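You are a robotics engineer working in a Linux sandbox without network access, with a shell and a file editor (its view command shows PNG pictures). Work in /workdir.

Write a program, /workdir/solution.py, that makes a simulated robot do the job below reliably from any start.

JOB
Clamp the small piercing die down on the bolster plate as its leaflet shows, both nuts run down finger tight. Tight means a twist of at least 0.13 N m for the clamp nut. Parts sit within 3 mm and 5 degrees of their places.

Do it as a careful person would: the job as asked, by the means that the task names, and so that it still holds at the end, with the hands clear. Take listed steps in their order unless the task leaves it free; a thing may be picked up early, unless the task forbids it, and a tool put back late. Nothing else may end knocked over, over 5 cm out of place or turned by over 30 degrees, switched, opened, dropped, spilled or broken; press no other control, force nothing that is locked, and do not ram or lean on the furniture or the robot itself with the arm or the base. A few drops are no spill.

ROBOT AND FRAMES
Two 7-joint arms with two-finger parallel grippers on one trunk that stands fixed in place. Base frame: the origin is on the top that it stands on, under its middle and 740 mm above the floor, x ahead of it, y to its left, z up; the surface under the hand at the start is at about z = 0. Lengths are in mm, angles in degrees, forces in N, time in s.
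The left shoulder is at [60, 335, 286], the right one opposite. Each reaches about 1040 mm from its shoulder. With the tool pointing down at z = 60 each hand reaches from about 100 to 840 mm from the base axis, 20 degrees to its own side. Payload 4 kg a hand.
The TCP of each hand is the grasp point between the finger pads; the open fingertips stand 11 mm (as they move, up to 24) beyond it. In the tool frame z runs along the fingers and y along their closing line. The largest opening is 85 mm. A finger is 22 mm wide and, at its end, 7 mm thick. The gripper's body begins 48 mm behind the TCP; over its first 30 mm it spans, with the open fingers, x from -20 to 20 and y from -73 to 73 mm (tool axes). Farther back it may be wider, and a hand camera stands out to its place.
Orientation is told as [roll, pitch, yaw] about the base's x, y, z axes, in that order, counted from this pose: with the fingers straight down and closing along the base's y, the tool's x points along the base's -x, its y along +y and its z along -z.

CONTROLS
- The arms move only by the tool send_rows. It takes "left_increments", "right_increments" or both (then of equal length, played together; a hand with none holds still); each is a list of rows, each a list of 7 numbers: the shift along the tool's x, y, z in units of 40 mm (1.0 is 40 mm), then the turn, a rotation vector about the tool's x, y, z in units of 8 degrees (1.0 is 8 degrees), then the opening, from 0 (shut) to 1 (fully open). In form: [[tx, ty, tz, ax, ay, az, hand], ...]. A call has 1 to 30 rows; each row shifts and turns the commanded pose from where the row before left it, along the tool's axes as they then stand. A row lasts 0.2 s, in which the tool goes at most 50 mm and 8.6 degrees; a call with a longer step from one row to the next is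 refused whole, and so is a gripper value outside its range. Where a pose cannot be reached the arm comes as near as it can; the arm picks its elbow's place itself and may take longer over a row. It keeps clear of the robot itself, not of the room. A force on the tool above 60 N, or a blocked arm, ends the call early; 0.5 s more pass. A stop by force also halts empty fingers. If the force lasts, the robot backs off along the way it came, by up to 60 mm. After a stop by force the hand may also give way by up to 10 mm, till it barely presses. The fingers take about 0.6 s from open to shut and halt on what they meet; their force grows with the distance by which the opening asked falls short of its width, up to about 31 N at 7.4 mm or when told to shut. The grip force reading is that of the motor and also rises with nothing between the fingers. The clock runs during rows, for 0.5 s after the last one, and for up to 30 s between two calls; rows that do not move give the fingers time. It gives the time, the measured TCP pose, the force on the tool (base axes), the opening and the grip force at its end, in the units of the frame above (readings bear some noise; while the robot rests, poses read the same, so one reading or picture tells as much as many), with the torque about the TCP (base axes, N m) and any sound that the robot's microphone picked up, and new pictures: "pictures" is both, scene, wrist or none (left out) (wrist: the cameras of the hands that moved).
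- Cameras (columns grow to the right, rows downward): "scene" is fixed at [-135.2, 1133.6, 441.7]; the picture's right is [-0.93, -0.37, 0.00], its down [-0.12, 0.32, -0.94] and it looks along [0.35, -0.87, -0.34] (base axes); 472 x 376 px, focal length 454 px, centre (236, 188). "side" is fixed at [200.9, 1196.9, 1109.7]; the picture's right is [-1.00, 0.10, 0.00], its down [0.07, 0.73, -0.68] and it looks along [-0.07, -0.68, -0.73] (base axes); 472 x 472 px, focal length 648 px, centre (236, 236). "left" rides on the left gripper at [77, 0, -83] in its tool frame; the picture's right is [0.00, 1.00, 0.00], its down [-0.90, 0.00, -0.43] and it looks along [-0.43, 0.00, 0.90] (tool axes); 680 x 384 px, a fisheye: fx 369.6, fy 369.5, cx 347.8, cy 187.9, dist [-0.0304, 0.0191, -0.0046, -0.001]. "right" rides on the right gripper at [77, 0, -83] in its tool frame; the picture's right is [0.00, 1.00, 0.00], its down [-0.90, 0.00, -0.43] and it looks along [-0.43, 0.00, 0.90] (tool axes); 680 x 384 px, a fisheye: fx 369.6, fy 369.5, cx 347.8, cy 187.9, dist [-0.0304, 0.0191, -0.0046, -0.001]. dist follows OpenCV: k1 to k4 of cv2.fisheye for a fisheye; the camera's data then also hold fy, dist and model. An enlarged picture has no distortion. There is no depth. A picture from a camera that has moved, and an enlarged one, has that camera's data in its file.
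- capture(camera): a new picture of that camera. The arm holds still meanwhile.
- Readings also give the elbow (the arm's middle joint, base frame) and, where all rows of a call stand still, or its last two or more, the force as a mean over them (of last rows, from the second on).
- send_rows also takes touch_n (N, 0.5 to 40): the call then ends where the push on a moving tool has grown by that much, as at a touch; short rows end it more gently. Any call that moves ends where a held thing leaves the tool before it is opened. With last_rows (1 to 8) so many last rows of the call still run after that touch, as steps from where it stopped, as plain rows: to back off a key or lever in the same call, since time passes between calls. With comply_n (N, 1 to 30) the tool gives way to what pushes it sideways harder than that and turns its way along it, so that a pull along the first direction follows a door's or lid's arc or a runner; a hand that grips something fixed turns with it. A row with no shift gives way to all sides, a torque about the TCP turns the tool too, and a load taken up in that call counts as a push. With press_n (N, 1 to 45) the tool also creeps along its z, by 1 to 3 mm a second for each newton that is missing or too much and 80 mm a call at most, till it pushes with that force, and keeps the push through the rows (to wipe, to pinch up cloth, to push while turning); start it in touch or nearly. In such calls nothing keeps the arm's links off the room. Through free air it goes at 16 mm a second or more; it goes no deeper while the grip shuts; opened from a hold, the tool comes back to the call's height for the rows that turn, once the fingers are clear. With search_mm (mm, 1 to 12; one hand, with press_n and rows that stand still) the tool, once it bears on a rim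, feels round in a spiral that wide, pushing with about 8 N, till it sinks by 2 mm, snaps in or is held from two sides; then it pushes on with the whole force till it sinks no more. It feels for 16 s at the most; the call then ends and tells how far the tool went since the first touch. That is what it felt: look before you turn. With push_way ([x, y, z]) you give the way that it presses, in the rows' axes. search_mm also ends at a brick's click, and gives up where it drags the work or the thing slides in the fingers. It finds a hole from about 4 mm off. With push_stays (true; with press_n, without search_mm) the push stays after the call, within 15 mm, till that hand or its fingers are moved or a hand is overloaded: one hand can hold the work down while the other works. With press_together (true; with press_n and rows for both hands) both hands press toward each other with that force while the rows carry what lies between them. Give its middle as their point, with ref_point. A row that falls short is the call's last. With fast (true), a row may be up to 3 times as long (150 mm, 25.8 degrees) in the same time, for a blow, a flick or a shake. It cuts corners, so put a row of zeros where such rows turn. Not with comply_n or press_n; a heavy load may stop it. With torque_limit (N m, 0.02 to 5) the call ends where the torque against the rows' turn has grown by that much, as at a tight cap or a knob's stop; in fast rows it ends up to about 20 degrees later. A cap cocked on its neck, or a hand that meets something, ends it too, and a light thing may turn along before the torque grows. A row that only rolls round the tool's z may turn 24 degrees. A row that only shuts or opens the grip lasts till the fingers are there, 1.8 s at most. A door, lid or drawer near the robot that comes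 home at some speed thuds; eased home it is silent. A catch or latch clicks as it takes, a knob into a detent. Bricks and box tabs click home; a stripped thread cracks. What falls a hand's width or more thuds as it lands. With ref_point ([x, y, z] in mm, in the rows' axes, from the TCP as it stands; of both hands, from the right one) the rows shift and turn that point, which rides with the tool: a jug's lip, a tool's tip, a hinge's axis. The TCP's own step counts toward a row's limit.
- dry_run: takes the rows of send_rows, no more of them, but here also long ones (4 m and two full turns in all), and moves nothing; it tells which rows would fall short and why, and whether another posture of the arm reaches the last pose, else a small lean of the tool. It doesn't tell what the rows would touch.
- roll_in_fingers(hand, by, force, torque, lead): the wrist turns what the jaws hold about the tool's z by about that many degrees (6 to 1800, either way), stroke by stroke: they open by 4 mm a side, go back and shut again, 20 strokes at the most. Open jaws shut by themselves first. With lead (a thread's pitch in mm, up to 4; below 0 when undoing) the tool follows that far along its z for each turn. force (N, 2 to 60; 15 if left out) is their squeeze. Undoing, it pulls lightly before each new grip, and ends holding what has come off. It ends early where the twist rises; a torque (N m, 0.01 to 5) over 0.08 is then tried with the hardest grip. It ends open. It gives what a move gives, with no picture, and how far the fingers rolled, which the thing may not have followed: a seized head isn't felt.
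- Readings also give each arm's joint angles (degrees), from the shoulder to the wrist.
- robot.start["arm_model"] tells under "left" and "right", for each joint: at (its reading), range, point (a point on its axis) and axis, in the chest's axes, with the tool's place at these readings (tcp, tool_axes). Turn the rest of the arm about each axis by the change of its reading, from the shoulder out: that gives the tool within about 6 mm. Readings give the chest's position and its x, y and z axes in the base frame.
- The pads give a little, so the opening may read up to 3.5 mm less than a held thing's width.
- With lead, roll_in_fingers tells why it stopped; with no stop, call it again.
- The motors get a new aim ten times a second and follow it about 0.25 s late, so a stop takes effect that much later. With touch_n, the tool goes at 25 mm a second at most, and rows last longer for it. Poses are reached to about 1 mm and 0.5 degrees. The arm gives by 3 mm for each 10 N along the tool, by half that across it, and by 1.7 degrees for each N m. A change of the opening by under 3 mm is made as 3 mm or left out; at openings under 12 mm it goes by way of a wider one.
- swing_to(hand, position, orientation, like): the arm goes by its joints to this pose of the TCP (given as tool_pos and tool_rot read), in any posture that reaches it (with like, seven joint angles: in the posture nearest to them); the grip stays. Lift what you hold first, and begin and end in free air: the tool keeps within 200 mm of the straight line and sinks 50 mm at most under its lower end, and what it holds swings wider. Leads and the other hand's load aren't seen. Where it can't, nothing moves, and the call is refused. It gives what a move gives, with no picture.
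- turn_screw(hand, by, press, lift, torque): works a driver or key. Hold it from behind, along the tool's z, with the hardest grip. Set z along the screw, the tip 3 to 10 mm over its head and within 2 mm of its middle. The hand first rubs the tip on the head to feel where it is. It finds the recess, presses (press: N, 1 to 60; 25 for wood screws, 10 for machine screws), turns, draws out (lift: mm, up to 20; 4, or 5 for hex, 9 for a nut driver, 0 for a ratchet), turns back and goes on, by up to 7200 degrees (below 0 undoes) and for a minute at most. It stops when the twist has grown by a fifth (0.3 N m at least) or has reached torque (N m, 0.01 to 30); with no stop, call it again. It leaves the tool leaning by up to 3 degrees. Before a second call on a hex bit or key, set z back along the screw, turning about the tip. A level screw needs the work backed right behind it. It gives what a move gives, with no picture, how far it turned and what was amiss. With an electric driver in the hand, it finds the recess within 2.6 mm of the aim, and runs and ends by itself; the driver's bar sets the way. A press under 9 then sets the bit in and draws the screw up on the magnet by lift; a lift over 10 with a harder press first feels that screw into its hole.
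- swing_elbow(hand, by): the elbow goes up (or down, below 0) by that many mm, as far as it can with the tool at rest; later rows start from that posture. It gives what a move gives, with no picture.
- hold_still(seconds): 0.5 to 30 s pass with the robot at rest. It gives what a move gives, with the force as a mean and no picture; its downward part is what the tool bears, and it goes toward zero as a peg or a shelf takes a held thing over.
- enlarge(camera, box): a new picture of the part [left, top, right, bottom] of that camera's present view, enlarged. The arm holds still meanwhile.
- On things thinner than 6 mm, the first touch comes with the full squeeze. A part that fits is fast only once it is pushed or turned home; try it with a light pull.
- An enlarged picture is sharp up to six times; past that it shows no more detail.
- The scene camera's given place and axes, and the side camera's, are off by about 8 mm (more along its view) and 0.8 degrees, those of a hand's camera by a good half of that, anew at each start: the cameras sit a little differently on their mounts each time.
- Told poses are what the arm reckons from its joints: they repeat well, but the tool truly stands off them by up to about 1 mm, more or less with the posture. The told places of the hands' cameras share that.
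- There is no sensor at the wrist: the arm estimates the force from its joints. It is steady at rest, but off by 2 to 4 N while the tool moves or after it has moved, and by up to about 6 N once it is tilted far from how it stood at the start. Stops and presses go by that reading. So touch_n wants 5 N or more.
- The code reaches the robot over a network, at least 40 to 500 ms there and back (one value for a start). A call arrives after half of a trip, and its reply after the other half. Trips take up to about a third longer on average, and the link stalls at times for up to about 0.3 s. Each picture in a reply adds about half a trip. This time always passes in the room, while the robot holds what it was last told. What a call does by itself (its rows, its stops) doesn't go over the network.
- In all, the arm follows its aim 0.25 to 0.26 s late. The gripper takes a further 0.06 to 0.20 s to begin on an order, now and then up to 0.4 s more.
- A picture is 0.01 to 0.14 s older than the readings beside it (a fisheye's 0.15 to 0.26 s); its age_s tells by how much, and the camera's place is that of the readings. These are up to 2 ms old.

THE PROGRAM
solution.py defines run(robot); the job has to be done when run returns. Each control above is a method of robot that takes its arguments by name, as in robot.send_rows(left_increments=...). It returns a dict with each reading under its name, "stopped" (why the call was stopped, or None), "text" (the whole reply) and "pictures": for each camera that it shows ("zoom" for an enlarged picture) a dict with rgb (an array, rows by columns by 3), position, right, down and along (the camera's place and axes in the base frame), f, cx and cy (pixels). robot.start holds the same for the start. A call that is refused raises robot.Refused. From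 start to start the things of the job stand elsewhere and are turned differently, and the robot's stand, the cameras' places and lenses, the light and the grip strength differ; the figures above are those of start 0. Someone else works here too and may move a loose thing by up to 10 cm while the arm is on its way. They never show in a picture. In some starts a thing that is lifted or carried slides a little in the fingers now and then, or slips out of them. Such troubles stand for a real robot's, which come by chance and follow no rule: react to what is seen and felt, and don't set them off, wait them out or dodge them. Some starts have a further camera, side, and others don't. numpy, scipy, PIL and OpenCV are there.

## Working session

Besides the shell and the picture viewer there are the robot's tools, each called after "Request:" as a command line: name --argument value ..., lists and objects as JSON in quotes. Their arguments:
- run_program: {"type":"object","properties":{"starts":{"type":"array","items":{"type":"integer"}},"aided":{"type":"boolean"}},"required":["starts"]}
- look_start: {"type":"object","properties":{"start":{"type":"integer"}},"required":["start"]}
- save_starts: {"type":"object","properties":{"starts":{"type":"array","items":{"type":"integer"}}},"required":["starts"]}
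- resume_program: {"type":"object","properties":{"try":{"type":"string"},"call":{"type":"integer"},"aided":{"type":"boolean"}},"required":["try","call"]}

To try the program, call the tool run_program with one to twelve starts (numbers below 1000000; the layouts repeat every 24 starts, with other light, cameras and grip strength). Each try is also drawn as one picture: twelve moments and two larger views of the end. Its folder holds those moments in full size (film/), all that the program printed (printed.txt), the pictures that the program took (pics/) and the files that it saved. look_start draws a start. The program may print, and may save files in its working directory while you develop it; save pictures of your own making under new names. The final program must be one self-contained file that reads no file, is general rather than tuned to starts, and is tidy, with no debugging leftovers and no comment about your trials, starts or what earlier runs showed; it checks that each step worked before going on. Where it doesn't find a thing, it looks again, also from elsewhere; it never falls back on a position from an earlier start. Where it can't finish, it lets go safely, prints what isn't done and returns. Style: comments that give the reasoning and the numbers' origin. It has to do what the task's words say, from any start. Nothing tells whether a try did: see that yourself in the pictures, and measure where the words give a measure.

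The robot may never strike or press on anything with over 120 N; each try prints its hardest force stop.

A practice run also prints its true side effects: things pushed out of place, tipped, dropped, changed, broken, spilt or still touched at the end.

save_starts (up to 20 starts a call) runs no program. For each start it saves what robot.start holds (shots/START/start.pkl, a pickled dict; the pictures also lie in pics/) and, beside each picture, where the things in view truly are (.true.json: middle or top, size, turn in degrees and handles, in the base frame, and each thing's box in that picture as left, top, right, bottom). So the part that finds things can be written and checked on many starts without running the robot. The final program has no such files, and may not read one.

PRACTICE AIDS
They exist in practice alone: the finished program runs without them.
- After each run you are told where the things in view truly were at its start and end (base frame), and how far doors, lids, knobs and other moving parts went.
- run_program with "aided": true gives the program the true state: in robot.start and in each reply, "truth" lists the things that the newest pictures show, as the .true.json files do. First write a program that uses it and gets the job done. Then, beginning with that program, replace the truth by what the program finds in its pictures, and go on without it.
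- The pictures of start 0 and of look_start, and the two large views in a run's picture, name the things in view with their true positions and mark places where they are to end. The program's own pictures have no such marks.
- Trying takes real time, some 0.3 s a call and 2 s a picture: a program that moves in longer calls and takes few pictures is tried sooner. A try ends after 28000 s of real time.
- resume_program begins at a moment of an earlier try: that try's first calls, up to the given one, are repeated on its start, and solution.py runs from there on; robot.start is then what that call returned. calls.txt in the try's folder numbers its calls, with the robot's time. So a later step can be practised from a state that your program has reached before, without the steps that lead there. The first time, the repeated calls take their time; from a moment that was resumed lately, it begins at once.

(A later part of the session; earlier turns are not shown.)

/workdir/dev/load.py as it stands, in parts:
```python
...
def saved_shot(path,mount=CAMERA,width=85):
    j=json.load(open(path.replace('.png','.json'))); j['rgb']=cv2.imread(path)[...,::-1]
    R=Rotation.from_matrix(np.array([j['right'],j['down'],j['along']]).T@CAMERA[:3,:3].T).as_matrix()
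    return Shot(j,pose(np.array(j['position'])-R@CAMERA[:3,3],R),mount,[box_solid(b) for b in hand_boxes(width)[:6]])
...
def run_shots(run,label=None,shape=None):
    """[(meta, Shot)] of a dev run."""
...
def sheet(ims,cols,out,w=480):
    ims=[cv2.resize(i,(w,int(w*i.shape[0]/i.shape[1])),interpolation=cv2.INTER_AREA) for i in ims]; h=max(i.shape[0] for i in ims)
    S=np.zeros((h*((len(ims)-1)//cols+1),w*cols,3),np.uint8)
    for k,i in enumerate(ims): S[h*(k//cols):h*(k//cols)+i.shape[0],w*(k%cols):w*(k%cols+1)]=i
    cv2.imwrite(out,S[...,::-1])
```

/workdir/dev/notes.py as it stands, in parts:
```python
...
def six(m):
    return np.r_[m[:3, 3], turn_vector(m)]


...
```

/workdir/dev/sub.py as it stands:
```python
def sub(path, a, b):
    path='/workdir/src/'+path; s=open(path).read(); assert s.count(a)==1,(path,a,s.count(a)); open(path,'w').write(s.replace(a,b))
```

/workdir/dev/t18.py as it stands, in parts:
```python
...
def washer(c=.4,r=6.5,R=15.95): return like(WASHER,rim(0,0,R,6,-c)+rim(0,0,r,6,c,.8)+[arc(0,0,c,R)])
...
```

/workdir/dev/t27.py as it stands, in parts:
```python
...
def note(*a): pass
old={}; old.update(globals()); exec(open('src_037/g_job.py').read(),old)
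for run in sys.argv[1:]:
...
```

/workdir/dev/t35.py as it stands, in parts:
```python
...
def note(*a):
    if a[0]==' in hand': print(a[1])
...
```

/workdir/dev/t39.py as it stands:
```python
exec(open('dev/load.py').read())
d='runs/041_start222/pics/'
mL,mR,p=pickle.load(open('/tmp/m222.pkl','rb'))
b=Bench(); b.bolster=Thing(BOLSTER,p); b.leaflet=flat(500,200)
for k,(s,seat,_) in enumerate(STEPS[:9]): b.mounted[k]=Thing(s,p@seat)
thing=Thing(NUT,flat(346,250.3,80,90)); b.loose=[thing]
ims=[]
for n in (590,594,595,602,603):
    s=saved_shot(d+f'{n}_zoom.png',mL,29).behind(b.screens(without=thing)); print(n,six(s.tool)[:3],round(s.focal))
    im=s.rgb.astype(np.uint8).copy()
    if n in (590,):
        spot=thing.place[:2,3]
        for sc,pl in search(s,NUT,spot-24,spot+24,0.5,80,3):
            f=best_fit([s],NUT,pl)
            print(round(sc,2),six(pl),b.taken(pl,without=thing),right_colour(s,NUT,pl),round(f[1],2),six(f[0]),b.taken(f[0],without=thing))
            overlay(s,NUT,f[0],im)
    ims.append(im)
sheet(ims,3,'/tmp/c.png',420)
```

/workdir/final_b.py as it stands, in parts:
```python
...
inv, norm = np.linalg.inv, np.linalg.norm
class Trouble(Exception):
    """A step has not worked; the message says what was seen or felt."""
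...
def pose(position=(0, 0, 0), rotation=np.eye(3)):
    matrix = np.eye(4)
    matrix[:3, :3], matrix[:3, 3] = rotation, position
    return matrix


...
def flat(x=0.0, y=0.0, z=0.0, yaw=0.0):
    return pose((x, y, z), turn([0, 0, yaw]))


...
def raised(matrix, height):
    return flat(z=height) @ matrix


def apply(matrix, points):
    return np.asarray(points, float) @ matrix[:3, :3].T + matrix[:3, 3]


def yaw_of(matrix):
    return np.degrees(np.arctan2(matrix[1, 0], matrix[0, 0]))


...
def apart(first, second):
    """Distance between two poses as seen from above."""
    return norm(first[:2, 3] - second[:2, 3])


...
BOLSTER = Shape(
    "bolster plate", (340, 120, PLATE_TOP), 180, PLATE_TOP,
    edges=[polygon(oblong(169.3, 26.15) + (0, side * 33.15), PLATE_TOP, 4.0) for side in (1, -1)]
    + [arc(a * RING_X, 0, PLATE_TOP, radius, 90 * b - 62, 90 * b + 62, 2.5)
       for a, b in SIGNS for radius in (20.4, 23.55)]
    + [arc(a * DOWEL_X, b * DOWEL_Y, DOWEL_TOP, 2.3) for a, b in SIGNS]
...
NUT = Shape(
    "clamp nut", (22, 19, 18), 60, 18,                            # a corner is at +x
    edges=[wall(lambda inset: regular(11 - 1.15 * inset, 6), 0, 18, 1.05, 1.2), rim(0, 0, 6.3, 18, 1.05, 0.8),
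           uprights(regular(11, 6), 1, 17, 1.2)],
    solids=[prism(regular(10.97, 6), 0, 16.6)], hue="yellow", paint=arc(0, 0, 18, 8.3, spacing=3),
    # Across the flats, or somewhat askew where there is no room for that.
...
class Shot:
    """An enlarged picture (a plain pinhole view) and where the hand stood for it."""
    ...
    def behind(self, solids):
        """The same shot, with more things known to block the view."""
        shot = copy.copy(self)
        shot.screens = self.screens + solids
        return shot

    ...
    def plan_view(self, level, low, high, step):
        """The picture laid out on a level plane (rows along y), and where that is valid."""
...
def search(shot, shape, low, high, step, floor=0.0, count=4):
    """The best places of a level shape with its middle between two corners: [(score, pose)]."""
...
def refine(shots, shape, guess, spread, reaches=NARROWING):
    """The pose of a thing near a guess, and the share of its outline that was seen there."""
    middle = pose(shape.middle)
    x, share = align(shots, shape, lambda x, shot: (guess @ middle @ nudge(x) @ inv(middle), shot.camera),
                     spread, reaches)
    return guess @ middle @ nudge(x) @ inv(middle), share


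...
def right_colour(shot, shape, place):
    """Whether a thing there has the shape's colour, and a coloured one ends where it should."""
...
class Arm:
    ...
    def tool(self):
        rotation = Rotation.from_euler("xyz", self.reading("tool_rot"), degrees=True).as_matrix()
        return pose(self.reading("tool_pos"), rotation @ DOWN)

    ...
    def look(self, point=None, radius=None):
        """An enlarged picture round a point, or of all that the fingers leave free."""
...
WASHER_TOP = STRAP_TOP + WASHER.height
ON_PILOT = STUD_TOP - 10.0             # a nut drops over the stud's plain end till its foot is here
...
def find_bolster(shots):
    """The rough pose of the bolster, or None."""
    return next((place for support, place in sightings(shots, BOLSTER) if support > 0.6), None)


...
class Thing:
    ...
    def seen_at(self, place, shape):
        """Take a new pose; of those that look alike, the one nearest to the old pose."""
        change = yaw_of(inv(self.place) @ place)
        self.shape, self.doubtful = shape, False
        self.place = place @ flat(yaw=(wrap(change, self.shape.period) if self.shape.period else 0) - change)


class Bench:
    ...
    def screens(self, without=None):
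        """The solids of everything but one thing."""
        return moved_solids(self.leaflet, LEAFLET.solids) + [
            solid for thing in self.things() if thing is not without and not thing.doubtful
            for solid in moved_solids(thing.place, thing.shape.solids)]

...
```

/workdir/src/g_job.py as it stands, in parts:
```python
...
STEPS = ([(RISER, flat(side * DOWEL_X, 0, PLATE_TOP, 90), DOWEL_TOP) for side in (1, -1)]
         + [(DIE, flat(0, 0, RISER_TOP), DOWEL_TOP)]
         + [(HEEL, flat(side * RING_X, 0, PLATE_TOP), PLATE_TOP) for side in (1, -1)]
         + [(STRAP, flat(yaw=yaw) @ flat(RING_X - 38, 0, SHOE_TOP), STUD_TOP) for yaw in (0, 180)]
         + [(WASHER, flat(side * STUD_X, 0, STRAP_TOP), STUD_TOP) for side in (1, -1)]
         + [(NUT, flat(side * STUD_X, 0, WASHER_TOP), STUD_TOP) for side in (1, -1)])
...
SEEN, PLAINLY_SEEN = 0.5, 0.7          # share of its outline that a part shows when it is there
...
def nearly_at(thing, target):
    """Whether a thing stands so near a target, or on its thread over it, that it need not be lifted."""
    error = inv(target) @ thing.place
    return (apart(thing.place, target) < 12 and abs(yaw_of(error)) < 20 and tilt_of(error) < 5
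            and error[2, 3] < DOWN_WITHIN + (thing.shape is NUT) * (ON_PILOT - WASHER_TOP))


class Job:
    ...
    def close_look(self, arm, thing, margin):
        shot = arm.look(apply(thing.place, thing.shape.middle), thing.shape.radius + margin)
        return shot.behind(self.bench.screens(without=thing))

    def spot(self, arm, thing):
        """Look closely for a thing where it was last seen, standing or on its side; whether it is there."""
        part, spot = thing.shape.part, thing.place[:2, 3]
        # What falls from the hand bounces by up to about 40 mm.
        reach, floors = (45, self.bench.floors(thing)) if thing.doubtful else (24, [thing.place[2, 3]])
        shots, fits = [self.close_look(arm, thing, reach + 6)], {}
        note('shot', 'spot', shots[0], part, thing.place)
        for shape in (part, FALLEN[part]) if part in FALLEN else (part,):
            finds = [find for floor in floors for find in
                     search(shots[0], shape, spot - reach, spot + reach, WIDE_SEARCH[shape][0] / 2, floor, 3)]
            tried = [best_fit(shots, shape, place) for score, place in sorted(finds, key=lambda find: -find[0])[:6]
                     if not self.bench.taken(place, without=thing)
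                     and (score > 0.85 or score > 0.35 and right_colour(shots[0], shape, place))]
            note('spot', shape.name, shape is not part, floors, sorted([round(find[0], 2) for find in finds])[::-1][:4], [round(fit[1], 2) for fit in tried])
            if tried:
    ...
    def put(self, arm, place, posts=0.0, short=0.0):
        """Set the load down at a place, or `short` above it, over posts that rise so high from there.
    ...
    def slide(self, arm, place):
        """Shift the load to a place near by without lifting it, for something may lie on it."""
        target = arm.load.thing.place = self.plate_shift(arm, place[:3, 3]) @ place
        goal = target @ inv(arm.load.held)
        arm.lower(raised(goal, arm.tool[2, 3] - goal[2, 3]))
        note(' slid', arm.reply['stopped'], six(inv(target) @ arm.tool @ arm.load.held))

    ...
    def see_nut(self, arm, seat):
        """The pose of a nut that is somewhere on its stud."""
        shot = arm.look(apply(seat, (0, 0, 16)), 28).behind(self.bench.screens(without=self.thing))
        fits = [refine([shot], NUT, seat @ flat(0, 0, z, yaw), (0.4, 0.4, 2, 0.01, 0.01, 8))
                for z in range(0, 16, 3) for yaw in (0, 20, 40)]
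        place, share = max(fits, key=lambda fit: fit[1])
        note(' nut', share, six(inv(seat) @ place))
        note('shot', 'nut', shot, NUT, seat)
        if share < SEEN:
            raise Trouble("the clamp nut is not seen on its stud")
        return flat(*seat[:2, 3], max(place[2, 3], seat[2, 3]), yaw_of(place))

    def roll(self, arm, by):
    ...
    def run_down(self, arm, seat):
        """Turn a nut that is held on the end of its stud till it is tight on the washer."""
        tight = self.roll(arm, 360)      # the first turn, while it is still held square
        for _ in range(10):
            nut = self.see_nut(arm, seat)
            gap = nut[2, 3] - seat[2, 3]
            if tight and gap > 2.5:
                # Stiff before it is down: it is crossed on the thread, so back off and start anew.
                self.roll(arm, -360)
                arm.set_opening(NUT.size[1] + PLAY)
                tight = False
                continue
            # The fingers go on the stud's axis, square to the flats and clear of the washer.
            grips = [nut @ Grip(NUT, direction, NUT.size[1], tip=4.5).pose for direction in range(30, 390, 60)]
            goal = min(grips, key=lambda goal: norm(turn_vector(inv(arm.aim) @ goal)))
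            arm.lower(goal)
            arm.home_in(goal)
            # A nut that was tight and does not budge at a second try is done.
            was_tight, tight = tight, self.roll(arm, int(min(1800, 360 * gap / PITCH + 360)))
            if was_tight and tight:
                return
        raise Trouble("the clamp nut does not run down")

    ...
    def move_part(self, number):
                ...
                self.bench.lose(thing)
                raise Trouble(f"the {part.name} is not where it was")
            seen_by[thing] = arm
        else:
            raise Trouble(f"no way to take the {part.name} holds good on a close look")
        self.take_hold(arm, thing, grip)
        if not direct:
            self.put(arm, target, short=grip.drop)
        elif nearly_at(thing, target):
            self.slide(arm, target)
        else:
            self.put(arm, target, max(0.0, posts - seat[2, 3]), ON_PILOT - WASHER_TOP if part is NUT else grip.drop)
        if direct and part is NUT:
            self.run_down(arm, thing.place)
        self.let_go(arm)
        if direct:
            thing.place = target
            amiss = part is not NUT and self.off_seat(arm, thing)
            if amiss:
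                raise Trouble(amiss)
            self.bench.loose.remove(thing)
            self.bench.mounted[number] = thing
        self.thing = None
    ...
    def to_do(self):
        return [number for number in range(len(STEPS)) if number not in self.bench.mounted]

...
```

View /tmp/c.png

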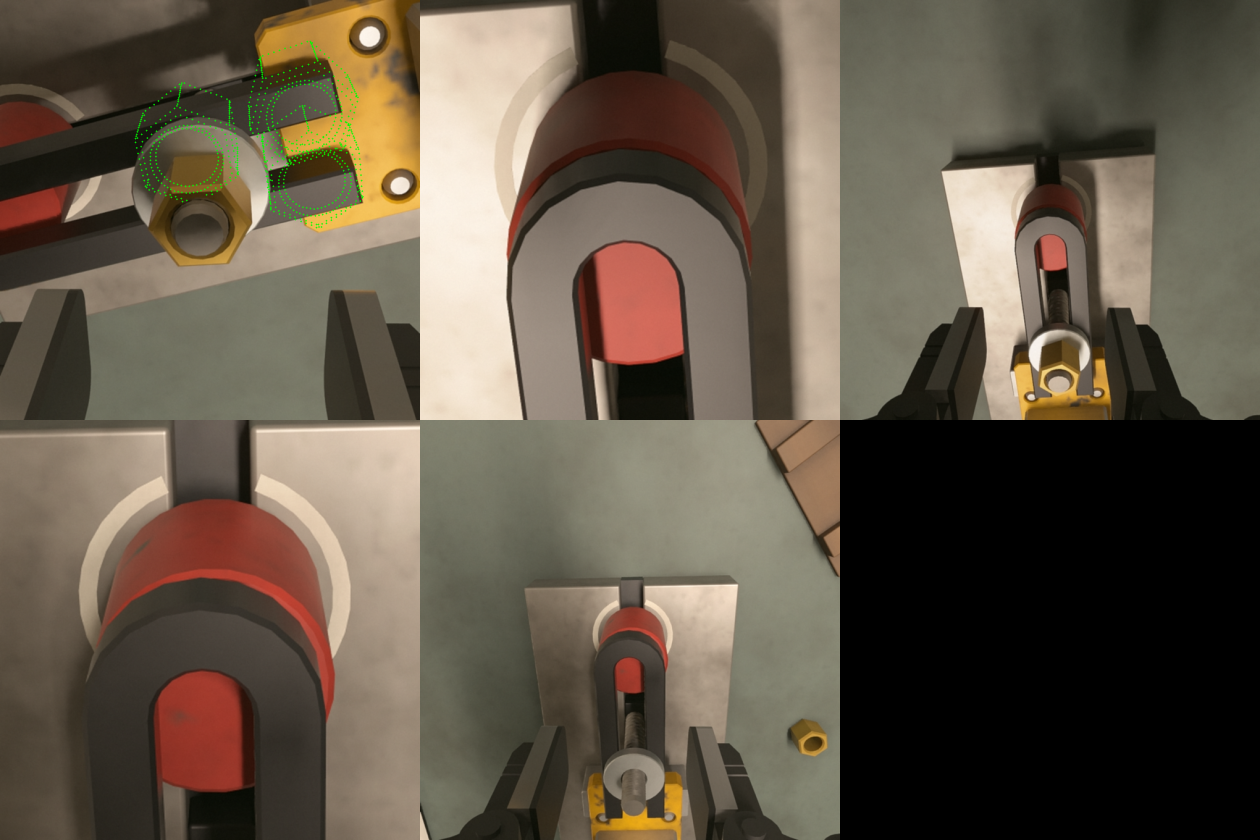

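```bash
cd /workdir && cat src/f_plan.py && cat >> dev/t39.py <<'EOF'
s=saved_shot(d+'590_zoom.png',mL,29).behind(b.screens(without=thing)); spot=thing.place[:2,3]
v,ok=s.plan_view(98,spot-24,spot+24,0.5); v=v.astype(np.uint8); w=v.copy(); w[~ok]=(0,0,255)
sheet([v,w],2,'/tmp/c.png',400)
EOF
python3 dev/t39.py >/dev/null
```

```text
# ---------------------------------------------------------------- planning

OVER_ALL = 305.0                       # TCP height at which the fingertips clear the leaflet
PARK = {"left": tool_pose((150, 670, OVER_ALL), -105), "right": tool_pose((290, -540, OVER_ALL), -150)}
CARRY = STUD_TOP + 22                  # nothing in the hand travels lower than this
APPROACH = 30.0                        # the last stretch to a thing is made along the fingers, by feel
PLAY = 10.0                            # the fingers open this much wider than what they take
LEANS = (0, 10, -10, 20, -20, 26, -26, 35, -35)
UPRIGHT = (0,)                         # and in the middle: for a nut, which is turned about the tool's axis
# A fallen part is taken with the tool leaning thus; a quarter turn later it stands, and the tool
# leans about as far the other way.
RIGHTING = (45, -45, 37, -37, 53, -53)


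class Grip:
    """A way to hold a shape: `pose` is the tool's in the shape's frame."""

    def __init__(self, shape, direction, width, lean=0, along=0.0, tip=None):
        # The tool leans about its closing line, so the pads stay flat on the thing.  Its axis goes
        # through the middle of what the pads cover; the fingers' lowest corner is at the height `tip`.
        tip = shape.tip if tip is None else tip
        rotation = turn([0, 0, direction - 90]) @ turn([0, lean, 0]) @ DOWN
        middle = (max(tip, 0) + shape.height) / 2
        self.depth = (middle - tip - 11 * abs(rotation[2, 0])) / abs(rotation[2, 2])
        # A nut taken askew may turn till its flats lie on the pads.
        self.askew = wrap(direction - 30, 60) if shape is NUT else 0
        self.width = shape.size[1] if self.askew else width
        centre = apply(flat(yaw=direction - 90), (along, 0, middle))
        self.pose = pose(centre + (self.depth - tip_reach(self.width)) * rotation[:, 2], rotation)
        self.opening = width + PLAY
        # What is set down, and its pose in the shape's frame: a part is stood up on its far end.
        righting = lean in RIGHTING
        self.gives = shape.part if righting else shape
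        self.frame = shape.frames[int(rotation[1, 2] < 0)] if righting else np.eye(4)
        self.back = 60.0 * righting      # so far back along the fingers, the camera has it in view
        # Fingers that reach below the thing let it go this high.
        lowest = self.tips(inv(self.frame))[:, 2].min()
        self.drop = 1.5 - lowest if lowest < 0.9 else 0.0
        # Things slide in the fingers by several mm, so a grip on less than 10 mm is a poor one.
        if righting:
            self.cost = abs(abs(lean) - 45) / 10 + max(0, 5 - self.depth - along * np.sign(-lean)) / 2 + self.drop / 4
        else:
            self.cost = abs(lean) / 10 + abs(self.askew) / 8 + abs(along) / 5 + max(0, 10 - shape.height + tip)

    def tips(self, place):
        """The corners of the fingertips, for a thing at that place."""
        return apply(place @ self.pose, [(11 * a, (self.width / 2 + 4) * b, tip_reach(self.width)) for a, b in SIGNS])

    def over(self, place):
        """The tool's pose at the carrying height, over a thing at that place."""
        tool = place @ self.pose
        return raised(tool @ flat(z=-self.back), CARRY - place[2, 3] + self.back * tool[2, 2])

    def release(self, target):
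        """The place of the shape at the moment when it is let go for a target."""
        return raised(target, self.drop) @ inv(self.frame)


@functools.cache
def grips_of(shape, leans, deep):
    """The ways to hold a shape, the best first; deep ones reach below it."""
    # Things can also be taken off their middle, where there is no room for better.
    shares = (0,) if leans is UPRIGHT else (0, 0.15, -0.15, 0.3, -0.3) if shape.period else (0, 0.2, -0.2)
    grips = [Grip(shape, direction, width, lean, share * shape.size[0 if direction % 180 else 1], tip)
             for direction, width in shape.grips if leans is not RIGHTING or direction % 180 == 0
             for share in shares for lean in leans
             for tip in ([shape.tip, REST_FLOOR + 2 - REST.height] if deep else [shape.tip])]
    return sorted((grip for grip in grips if grip.depth > -0.5 and grip.drop < 8), key=lambda grip: grip.cost)


def alike(shape, place):
    """The poses that are as good as this one."""
    period = 30 if shape is NUT else shape.period or 30
    return [place @ flat(yaw=yaw) for yaw in range(0, 360, period)]


def hand_gap(tool, boxes, spheres):
    """Least distance from boxes in the tool frame to spheres."""
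    near = spheres[norm(spheres[:, :3] - apply(tool, (0, 0, -130)), axis=1) - spheres[:, 3] < 230]
    return box_gap(boxes, np.c_[apply(inv(tool), near[:, :3]), near[:, 3]])


class Planner:
    """Chooses arms, grips and routes that keep clear of what is on the bench."""

    def __init__(self, bench, arms):
        self.bench, self.arms = bench, arms
        self.active = None               # the arm that is not parked
        self.failed = []                 # (arm, tool pose) that were tried in vain

    def arms_in_turn(self):
        return sorted(self.arms, key=lambda arm: arm is not self.active)

    @contextlib.contextmanager
    def trying(self, arm, tool):
        """If the way to a grip runs into trouble, later plans keep away from that grip."""
        try:
            yield
        except Trouble:
            self.failed.append((arm, tool))
            raise

    def parked_other(self, arm):
        """Spheres for the other arm, with the 15 mm that the robot itself keeps from it."""
        other = next(other for other in self.arms if other is not arm)
        tool = PARK[other.name]
        corners = [other.shoulder * [1, 1, 0], other.shoulder, *other.links(tool), tool[:3, 3]]
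        return np.vstack([rod(a, b, LINK_RADIUS + 15) for a, b in zip(corners, corners[1:])])

    @staticmethod
    def room(arm, tool, boxes, spheres, mass):
        """(Room round hand and forearm, strain) at a pose with a load; no room if it is out of reach."""
        strain = arm.strain(tool, mass)
        if strain == np.inf:
            return -np.inf, strain
        elbow, wrist = arm.links(tool)
        high = spheres[spheres[:, 2] + spheres[:, 3] > 200]
        links = min(rod_gap(elbow, wrist, high), rod_gap(wrist, wrist + 140 * tool[:3, 2], high))
        return min(hand_gap(tool, boxes, spheres), links - LINK_RADIUS), strain

    def effort(self, arm, place, grip, spheres):
        """How hard it is to come straight down to a grip on a thing at that place; inf if it can't be."""
        tool, boxes = place @ grip.pose, hand_boxes(grip.opening)
        failures = sum(arm is tried and norm(tool[:3, 3] - there[:3, 3]) < 20
                       and norm(turn_vector(inv(tool) @ there)) < 25 for tried, there in self.failed)
        tips, body = grip.tips(place), apply(tool, box_corners(boxes[6:])) - (0, 0, 5)
        if any(point[2] < self.bench.ground(point) + 0.3 for point in [*tips, *body[body[:, 2] < PLATE_TOP]]):
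            return np.inf
        spheres = spheres[spheres[:, 2] + spheres[:, 3] > tips[:, 2].min() - 0.3]
        worst = 0.0
        for there in (tool, tool @ flat(z=-APPROACH), raised(tool, 30), raised(tool, 60), grip.over(place)):
            gap, strain = self.room(arm, there, boxes, spheres, grip.gives.mass)
            if gap < 1.0:
                return np.inf
            worst = max(worst, strain + max(0, 8 - gap) / 2)
        return worst + 10 * failures

    def transfer(self, thing, targets, leans=LEANS):
        """The easiest (cost, arm, grip, target) that takes a thing to one of the targets."""
        best, spheres = (np.inf, None, None, None), self.bench.spheres(without=thing)
        on_rib = self.bench.on_rest(thing.place[:3, 3]) and abs(thing.place[2, 3] - REST.height) < 1
        for arm in self.arms_in_turn():
            around = np.vstack([spheres, self.parked_other(arm)])
            for grip in grips_of(thing.shape, leans, deep=on_rib and thing.shape is WASHER):
                cost = grip.cost + 0.5 * (arm is not self.active)
                if cost >= best[0]:
                    break
                cost += self.effort(arm, thing.place, grip, around)
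                for target in targets:
                    if cost < best[0]:
                        total = cost + self.effort(arm, grip.release(target), grip, around)
                        best = (total, arm, grip, target) if total < best[0] else best
        return best

    def free_spots(self, thing):
        """Spots in the open middle of the bench, roomy and near ones first; each as poses at several yaws."""
        spheres = self.bench.spheres(without=thing)
        spheres = spheres[spheres[:, 2] - spheres[:, 3] < CARRY]
        grid = np.array(list(itertools.product(range(180, 560, 20), range(-100, 620, 20))), float)
        room = np.array([(norm(spheres[:, :2] - point, axis=1) - spheres[:, 3]).min() for point in grid])
        spots = []
        for index in np.argsort(0.1 * norm(grid - thing.place[:2, 3], axis=1) - np.minimum(room, 100)):
            spot = flat(*grid[index])
            if room[index] > thing.shape.radius + 15 and not self.bench.taken(spot) \
                    and all(apart(spot, other) > 80 for other in spots):
                spots.append(spot)
        return [[spot @ flat(yaw=yaw) for yaw in range(0, 360, 45)] for spot in spots[:6]]

    def by_way_of_bench(self, thing, targets, leans):
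        """Where no one grip serves both ends: a transfer to a free spot from which one does."""
        start, best = thing.place, (np.inf, None, None, None)
        for stops in self.free_spots(thing):
            for stop in stops:
                thing.place = stop
                onward = self.transfer(thing, targets, leans)[0]
                thing.place = start
                if onward < best[0]:
                    cost, *rest = self.transfer(thing, [stop])
                    best = (cost + onward, *rest) if cost + onward < best[0] else best
            if best[1]:
                break
        return best

    def views_of(self, thing):
        """(Arm, pose) from which to look at a thing; near ones and those that show most of it first."""
        x, y, z = apply(thing.place, thing.shape.middle)
        around = arc(x, y, z, thing.shape.radius + 8, spacing=thing.shape.radius / 2)[:, :3]
        screens = self.bench.screens(without=thing)
        views = [(arm, tool_pose((x, y, height), arm.easy_yaw((x, y)) + yaw)) for height in (CARRY + 35, OVER_ALL)
                 for arm in self.arms_in_turn() for yaw in (0, 45, -45, 90, -90, 135, -135)]
        return sorted(views, key=lambda view: hidden(around, (view[1] @ CAMERA)[:3, 3], screens, 0).mean()
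                      + 0.3 * (view[1][2, 3] > OVER_ALL - 1) + 0.1 * (view[0] is not self.active))

    def route(self, arm, goal):
        """Poses from where the arm is to a goal; both are at the carrying height or above."""
        boxes, mass = hand_boxes(arm.width if arm.load else max(arm.width, arm.opening)), 0.0
        if arm.load:
            corners, mass = apply(arm.load.held, arm.load.shape.corners), arm.load.shape.mass
            boxes = np.vstack([boxes, [[corners.min(axis=0), corners.max(axis=0)]]])
        spheres = np.vstack([self.bench.tall(), self.parked_other(arm)])
        start = arm.aim
        # A wide berth on the way, or what the ends allow.
        gaps = [self.room(arm, end, boxes, spheres, mass)[0] for end in (start, goal)]
        least = min([25.0] + [gap - 2 for gap in gaps if gap > -np.inf])
        if gaps[1] < 0:
            raise Trouble(f"no room for the {arm.name} hand where it should go")
        halfway = (arm.wound_yaw(start) + arm.wound_yaw(goal)) / 2
        side = np.sign(arm.shoulder[1])
        for via in (None, (330, 260 * side), (330, 100), (330, 520 * side), (230, 100 * side)):
            for height in (0, 190, 240, OVER_ALL, OVER_ALL + 45):
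                first, last = (raised(end, max(0, height - end[2, 3])) for end in (start, goal))
                middle = [tool_pose((*via, max(first[2, 3], last[2, 3])), halfway)] if via else []
                corners = [start, first] + middle + [last, goal]
                legs = [(a, b) for a, b in zip(corners, corners[1:]) if not np.allclose(a, b)]
                path = [step for leg in legs for step in arm.steps(*leg)]
                if all(self.room(arm, step, boxes, spheres, mass)[0] >= least for step in path[1:]):
                    # The joints take a curve from one pose to the next: 4 mm off the line in 100 mm.
                    return [step for leg in legs for step in arm.steps(*leg, 100.0 if least > 10 else 50.0, 35.0)]
        raise Trouble(f"no clear way for the {arm.name} arm")
```

View /tmp/c.png

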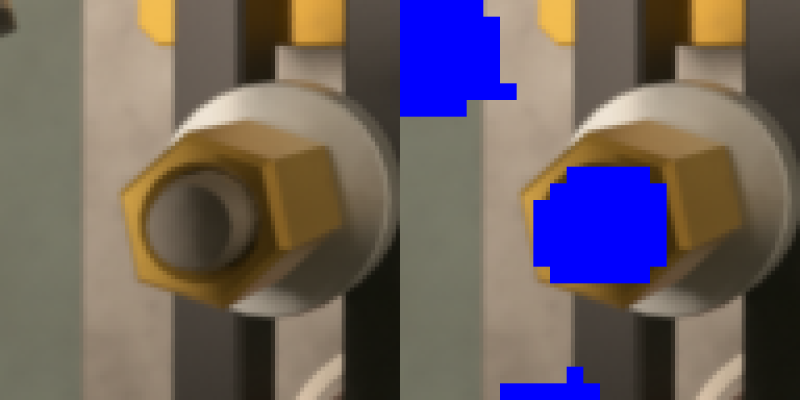

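```bash
cd /workdir && cat > dev/t40.py <<'EOF'
exec(open('dev/load.py').read())
rng=np.random.default_rng(0)
def fit(shot,seat,sp):
    return max((refine([shot],NUT,seat@flat(0,0,z,yaw),sp) for z in range(0,16,3) for yaw in (0,20,40)),key=lambda f:f[1])
rows=[]
for run in sorted(glob.glob('runs/039_*'))[:12]:
    for m,s in run_shots(run[5:],['nut']):
        seat=m['place']
        a,sa=fit(s,seat,(.4,.4,2,.01,.01,8))
        ang=rng.uniform(0,7); off=pose((3*np.cos(ang),3*np.sin(ang),0))@seat
        b,sb=fit(s,off,(2,2,2,.01,.01,8))
        rows.append([a[2,3]-seat[2,3],sa,b[2,3]-seat[2,3],sb,norm((b-a)[:2,3]),b[2,3]-80, norm((b-s.tool)[:2,3])])
R=np.array(rows); np.save('/tmp/R.npy',R)
print(len(R),'min share',R[:,1].min(),np.sort(R[:,3])[:5])
d=R[R[:,0]<1.2]
print('seated',len(d),'tight prior',d[:,0].mean(),d[:,0].std(),d[:,0].max(),'free',d[:,2].mean(),d[:,2].std(),d[:,2].min(),d[:,2].max(),'abs',d[:,5].mean(),d[:,5].std(),d[:,5].max())
print('dz',np.percentile(R[:,2]-R[:,0],[0,5,50,95,100]),'dxy',np.percentile(R[:,4],[50,95,100]),'from tool',np.percentile(R[:,6],[50,95,100]))
EOF
time python3 dev/t40.py; sed -n 1,30p dev/notes.py
```

```text
85 min share 0.6600790513833992 [0.39 0.39 0.43 0.43 0.44]
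seated 30 tight prior 0.5123764376628931 0.3502976206847878 1.1850795410116888 free 1.8957646539415374 2.7259274281456554 -0.15483415109363818 15.074219601907885 abs 1.8839278494594027 2.8103887700218846 15.25038406844827
dz [-2.96 -1.16  0.38  4.02 14.44] dxy [0.81 2.97 4.46] from tool [0.91 2.99 3.71]


SHOTS = []


def note(*words):
    if isinstance(words[0], str) and words[0] == 'shot':
        import pickle
        shot = words[2]
        SHOTS.append(dict(label=words[1], f=shot.focal, centre=shot.centre, tool=shot.tool, mount=shot.mount, screens=shot.screens,
                          sum=int(shot.rgb[::7, ::7].astype(np.int64).sum()), shape=words[3].name, place=words[4]))
        pickle.dump(SHOTS, open('shots.pkl', 'wb'))
        return
    np.set_printoptions(suppress=True, linewidth=200)
    with open('notes.txt', 'a') as f:
        print(*[np.round(w, 2) if isinstance(w, (float, np.ndarray)) else w for w in words], file=f)


def six(m):
    return np.r_[m[:3, 3], turn_vector(m)]


def truth(job, shape):
    reply = job.robot.capture(camera=job.planner.active.name)
    return [{k: v for k, v in t.items() if k not in ('name', 'box', 'size')} for t in reply.get('truth', []) if shape.name == t['name']]


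def final_truth(job):
    seen = {}
    for camera in ('scene', 'left', 'right'):
real	2m39.536s
user	2m38.919s
sys	0m0.261s
```

```bash
cd /workdir && cat > dev/t40.py <<'EOF'
exec(open('dev/load.py').read())
import os
rng=np.random.default_rng(0)
if not os.path.exists('/tmp/nutshots.pkl'):
    L=[]
    for run in sorted(glob.glob('runs/039_*'))[:12]:
        L+=[(m['file'],m['place'],s.tool,s.mount,s.screens,s.focal,s.centre) for m,s in run_shots(run[5:],['nut'])]
    pickle.dump(L,open('/tmp/nutshots.pkl','wb'))
L=pickle.load(open('/tmp/nutshots.pkl','rb'))
def mk(f,tool,mount,screens,focal,centre):
    s=Shot(dict(rgb=cv2.imread(f)[...,::-1],f=focal,cx=centre[0]+.5,cy=centre[1]+.5),tool,mount,[]); s.screens=screens; return s
def fit(shot,seat,sp):
    return max((refine([shot],NUT,seat@flat(0,0,z,yaw),sp) for z in range(0,16,3) for yaw in (0,20,40)),key=lambda f:f[1])
def fit2(shot,seat):
    bare=copy.copy(shot); bare.screens=[]
    x,y,z=seat[:3,3]
    finds=[pl for dz in range(0,16,3) for _,pl in search(bare,NUT,(x-6,y-6),(x+6,y+6),0.5,z+dz,1)]
    return max((refine([shot],NUT,pl,(2,2,2,.01,.01,8)) for pl in finds),key=lambda f:f[1])
if __name__=='__main__':
  rows=[]
  for f,seat,*rest in L:
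        s=mk(f,*rest)
        a,sa=fit(s,seat,(.4,.4,2,.01,.01,8))
        ang=rng.uniform(0,7); off=pose((3*np.cos(ang),3*np.sin(ang),0))@seat
        t=time.time(); b,sb=fit2(s,off); t=time.time()-t
        rows.append([a[2,3]-seat[2,3],sa,b[2,3]-seat[2,3],sb,norm((b-a)[:2,3]),b[2,3]-80, norm((b-s.tool)[:2,3]),t])
  R=np.array(rows); np.save('/tmp/R.npy',R)
  print(len(R),'min share',R[:,1].min(),np.sort(R[:,3])[:5],'t',R[:,7].mean())
  d=R[R[:,0]<1.2]
  print('seated',len(d),'tight prior',d[:,0].mean(),d[:,0].std(),d[:,0].max(),'free',d[:,2].mean(),d[:,2].std(),d[:,2].min(),d[:,2].max(),'abs',d[:,5].mean(),d[:,5].std(),d[:,5].max())
  print('dz',np.percentile(R[:,2]-R[:,0],[0,5,50,95,100]),'dxy',np.percentile(R[:,4],[50,95,100]),'from tool',np.percentile(R[:,6],[50,95,100]))
EOF
time python3 dev/t40.py
```

```text
85 min share 0.6600790513833992 [0.89 0.89 0.9  0.9  0.9 ] t 0.5284597565146053
seated 30 tight prior 0.5123764376628931 0.3502976206847878 1.1850795410116888 free 0.9099907386946602 0.5489630467975771 0.07565874826288166 2.0197921176352054 abs 0.8981539342125254 0.38066488872307264 2.046947282312928
dz [-0.87 -0.5   0.16  0.98  1.66] dxy [0.23 0.71 1.26] from tool [0.45 1.23 1.67]
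real	2m9.061s
user	2m8.568s
sys	0m0.516s
```

```bash
cd /workdir && cat > dev/t41.py <<'EOF'
src=open('dev/t40.py').read().split("if __name__")[0]; exec(src)
def fit3(shot,seat):
    x,y,z=seat[:3,3]
    finds=[search(shot,NUT,(x-6,y-6),(x+6,y+6),0.5,z+dz,1)[0] for dz in range(0,16,3)]
    return max((refine([shot],NUT,pl,(2,2,2,.01,.01,8))+(sc,) for sc,pl in finds),key=lambda f:f[1])
E=[]
for run in sorted(glob.glob('runs/039_*'))[:12]:
    for m,s in run_shots(run[5:],['check'],'washer'):
        s.screens=s.screens[:6]; seat=raised(m['place'],6); p,sh,sc=fit3(s,seat); E.append((sh,sc,right_colour(s,NUT,p)))
print('empty',np.array(E).T)
R=[]
for f,seat,*rest in L:
    s=mk(f,*rest); s.screens=s.screens[:6]; ang=rng.uniform(0,7); p,sh,sc=fit3(s,pose((3*np.cos(ang),3*np.sin(ang),0))@seat); R.append((p[2,3]-seat[2,3],sh,sc,right_colour(s,NUT,p)))
R=np.array(R); print('min share',np.sort(R[:,1])[:5],'score',np.sort(R[:,2])[:5],'colour',R[:,3].mean()); print(np.sort(R[:,0]))
d='runs/041_start222/pics/'; mL,mR,p=pickle.load(open('/tmp/m222.pkl','rb'))
for n in (548,556,564,571,575,582,585,590,595,603):
    s=saved_shot(d+f'{n}_zoom.png',mL,29); p,sh,sc=fit3(s,flat(346,250 if n!=603 else 88,80)); print(n,round(sh,2),round(sc,2),six(p))
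EOF
time python3 dev/t41.py
```

```text
empty [[0.32 0.43 0.4  0.35 0.49 0.41 0.28 0.37 0.23 0.33 0.37 0.3  0.42 0.39 0.27 0.41 0.36 0.29 0.32 0.35 0.33 0.27 0.37 0.43]
 [0.21 0.2  0.28 0.23 0.14 0.2  0.16 0.2  0.12 0.1  0.16 0.18 0.35 0.19 0.21 0.36 0.28 0.17 0.24 0.18 0.21 0.12 0.23 0.25]
 [0.   1.   0.   0.   0.   0.   0.   0.   0.   0.   0.   0.   0.   0.   0.   0.   0.   0.   0.   0.   0.   0.   1.   0.  ]]
min share [0.89 0.89 0.89 0.89 0.9 ] score [0.43 0.44 0.45 0.47 0.47] colour 0.9764705882352941
[-0.49 -0.2  -0.02  0.06  0.16  0.16  0.25  0.28  0.28  0.29  0.3   0.4   0.4   0.48  0.5   0.58  0.58  0.62  0.65  0.71  0.74  0.75  0.84  0.9   0.98  1.01  1.13  1.18  1.19  1.28  1.33  1.49  1.67
  1.71  1.85  1.97  2.07  3.4   3.92  4.32  4.44  4.63  4.66  4.77  4.86  4.89  4.91  4.94  4.96  5.    5.03  5.07  5.21  5.32  5.36  5.38  5.39  5.5   5.6   5.75  6.08  8.41  8.46  8.55  8.61  8.64
  8.79  9.03  9.09  9.1   9.13  9.16  9.3   9.32  9.4   9.49  9.49  9.52  9.58  9.71  9.76  9.84  9.88 10.17 10.63]
548 0.95 0.46 [345.99 252.33  89.97  -0.     0.    29.92]
556 0.97 0.53 [346.   252.81  85.11   0.    -0.    39.75]
564 0.92 0.56 [346.05 252.78  80.69  -0.    -0.    42.74]
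571 0.92 0.64 [346.09 252.88  80.43   0.    -0.    17.95]
575 0.96 0.71 [345.86 252.25  82.32  -0.     0.    18.12]
582 0.92 0.65 [345.83 252.96  80.15   0.     0.    12.6 ]
585 0.92 0.7 [346.08 252.88  80.28   0.     0.    18.36]
590 0.97 0.74 [346.15 252.63  80.72   0.    -0.    18.25]
595 0.83 0.66 [346.12 252.04  80.17  -0.    -0.    18.4 ]
603 0.38 0.13 [350.07  82.14  89.04  -0.    -0.    34.23]
real	0m53.808s
user	0m53.598s
sys	0m0.264s
```

```bash
cd /workdir && cp -r src src_041 && python3 - <<'EOF'
exec(open('dev/sub.py').read())
sub('g_job.py','''        """The pose of a nut that is somewhere on its stud."""
        shot = arm.look(apply(seat, (0, 0, 16)), 28).behind(self.bench.screens(without=self.thing))
        fits = [refine([shot], NUT, seat @ flat(0, 0, z, yaw), (0.4, 0.4, 2, 0.01, 0.01, 8))
                for z in range(0, 16, 3) for yaw in (0, 20, 40)]
        place, share = max(fits, key=lambda fit: fit[1])
        note(' nut', share, six(inv(seat) @ place))
        note('shot', 'nut', shot, NUT, seat)
        if share < SEEN:
            raise Trouble("the clamp nut is not seen on its stud")
        return flat(*seat[:2, 3], max(place[2, 3], seat[2, 3]), yaw_of(place))
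''','''        """The pose of a nut at any height on the stud over a seat, or None."""
        # The stud is not made a screen, for that would blank out most of the nut's top.  Nor is the
        # nut tied to its axis: the arm may misjudge that by 2 mm, which would pass for 3 mm of height.
        shot, axis = arm.look(apply(seat, (0, 0, 16)), 28), seat[:2, 3]
        finds = [search(shot, NUT, axis - 6, axis + 6, 0.5, seat[2, 3] + rise, 1)[0][1] for rise in range(0, 16, 3)]
        place, share = max((refine([shot], NUT, find, (2, 2, 2, 0.01, 0.01, 8)) for find in finds),
                           key=lambda fit: fit[1])
        note(' nut', share, six(inv(seat) @ place))
        note('shot', 'nut', shot, NUT, seat)
        if share < PLAINLY_SEEN:         # the circles of stud and washer alone give nearly half
            return None
        return flat(*place[:2, 3], max(place[2, 3], seat[2, 3]), yaw_of(place))
''')
sub('g_job.py','''            nut = self.see_nut(arm, seat)
            gap = nut[2, 3] - seat[2, 3]
            if tight and gap > 2.5:
''','''            nut = self.see_nut(arm, seat)
            if nut is None:
                raise Trouble("the clamp nut is not seen on its stud")
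            gap = nut[2, 3] - seat[2, 3]
            if tight and gap > 4:        # twice what the picture may be out
''')
sub('g_job.py','''            # The fingers go on the stud's axis, square to the flats and clear of the washer.
''','''            # The fingers go on the nut's axis, square to the flats and clear of the washer.
''')
sub('g_job.py','''        shots, fits = [self.close_look(arm, thing, reach + 6)], {}
''','''        for shape, seat, _ in (STEPS[number] for number in self.to_do()):
            seat = self.bench.bolster.place @ seat
            on_stud = self.see_nut(arm, seat) if shape is part is NUT and apart(seat, thing.place) < reach else None
            if on_stud is not None:
                thing.seen_at(on_stud, NUT)
                return True
        shots, fits = [self.close_look(arm, thing, reach + 6)], {}
''')
sub('g_job.py','''        elif nearly_at(thing, target):
            self.slide(arm, target)
        else:
            self.put(arm, target, max(0.0, posts - seat[2, 3]), ON_PILOT - WASHER_TOP if part is NUT else grip.drop)
        if direct and part is NUT:
            self.run_down(arm, thing.place)
''','''        elif not nearly_at(thing, target):
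            self.put(arm, target, max(0.0, posts - seat[2, 3]), ON_PILOT - WASHER_TOP if part is NUT else grip.drop)
        elif part is not NUT:
            self.slide(arm, target)
        if direct and part is NUT:
            self.run_down(arm, target)
''')
EOF
cat > dev/t42.py <<'EOF'
exec(open('dev/load.py').read())
F=sorted(glob.glob('runs/041_start216/pics/*zoom.png')); S=[saved_shot(f) for f in F]
g=find_bolster(S[:3]); print('guess',six(g))
for k in (3,7):
  for s in S[k:k+4]:
    for sc,f in search(s,BOLSTER,g[:2,3]-36,g[:2,3]+36,2.0,count=1): print(k,round(sc,2),six(f)[[0,1,5]],round(yaw_of(s.tool)),s.tool[2,3].round())
EOF
python3 dev/t42.py; grep -i -A12 bolster runs/041_start216/*.txt | head -30; ls runs/041_start216
```

```text
guess [298.3  227.21   0.     0.     0.    90.95]
3 0.65 [298.3  211.21  90.  ] -158 240.0
3 0.52 [304.3  225.21  90.  ] -68 150.0
3 0.52 [292.3  225.21  90.  ] 22 150.0
3 0.76 [286.3  217.21  90.  ] 112 240.0
7 0.74 [286.3  217.21  90.  ] 112 240.0
7 0.52 [292.3  225.21  90.  ] 22 150.0
7 0.52 [304.3  223.21  90.  ] -68 150.0
7 0.68 [298.3  211.21  90.  ] -158 240.0
runs/041_start216/printed.txt:Giving up: the left camera's views of the bolster do not agree.
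runs/041_start216/printed.txt-Not done: riser block, riser block, piercing die, heel block, heel block, hairpin strap, hairpin strap, clamp washer, clamp washer, clamp nut, clamp nut.
calls.txt
film
film.png
pics
printed.txt
solution.py
```

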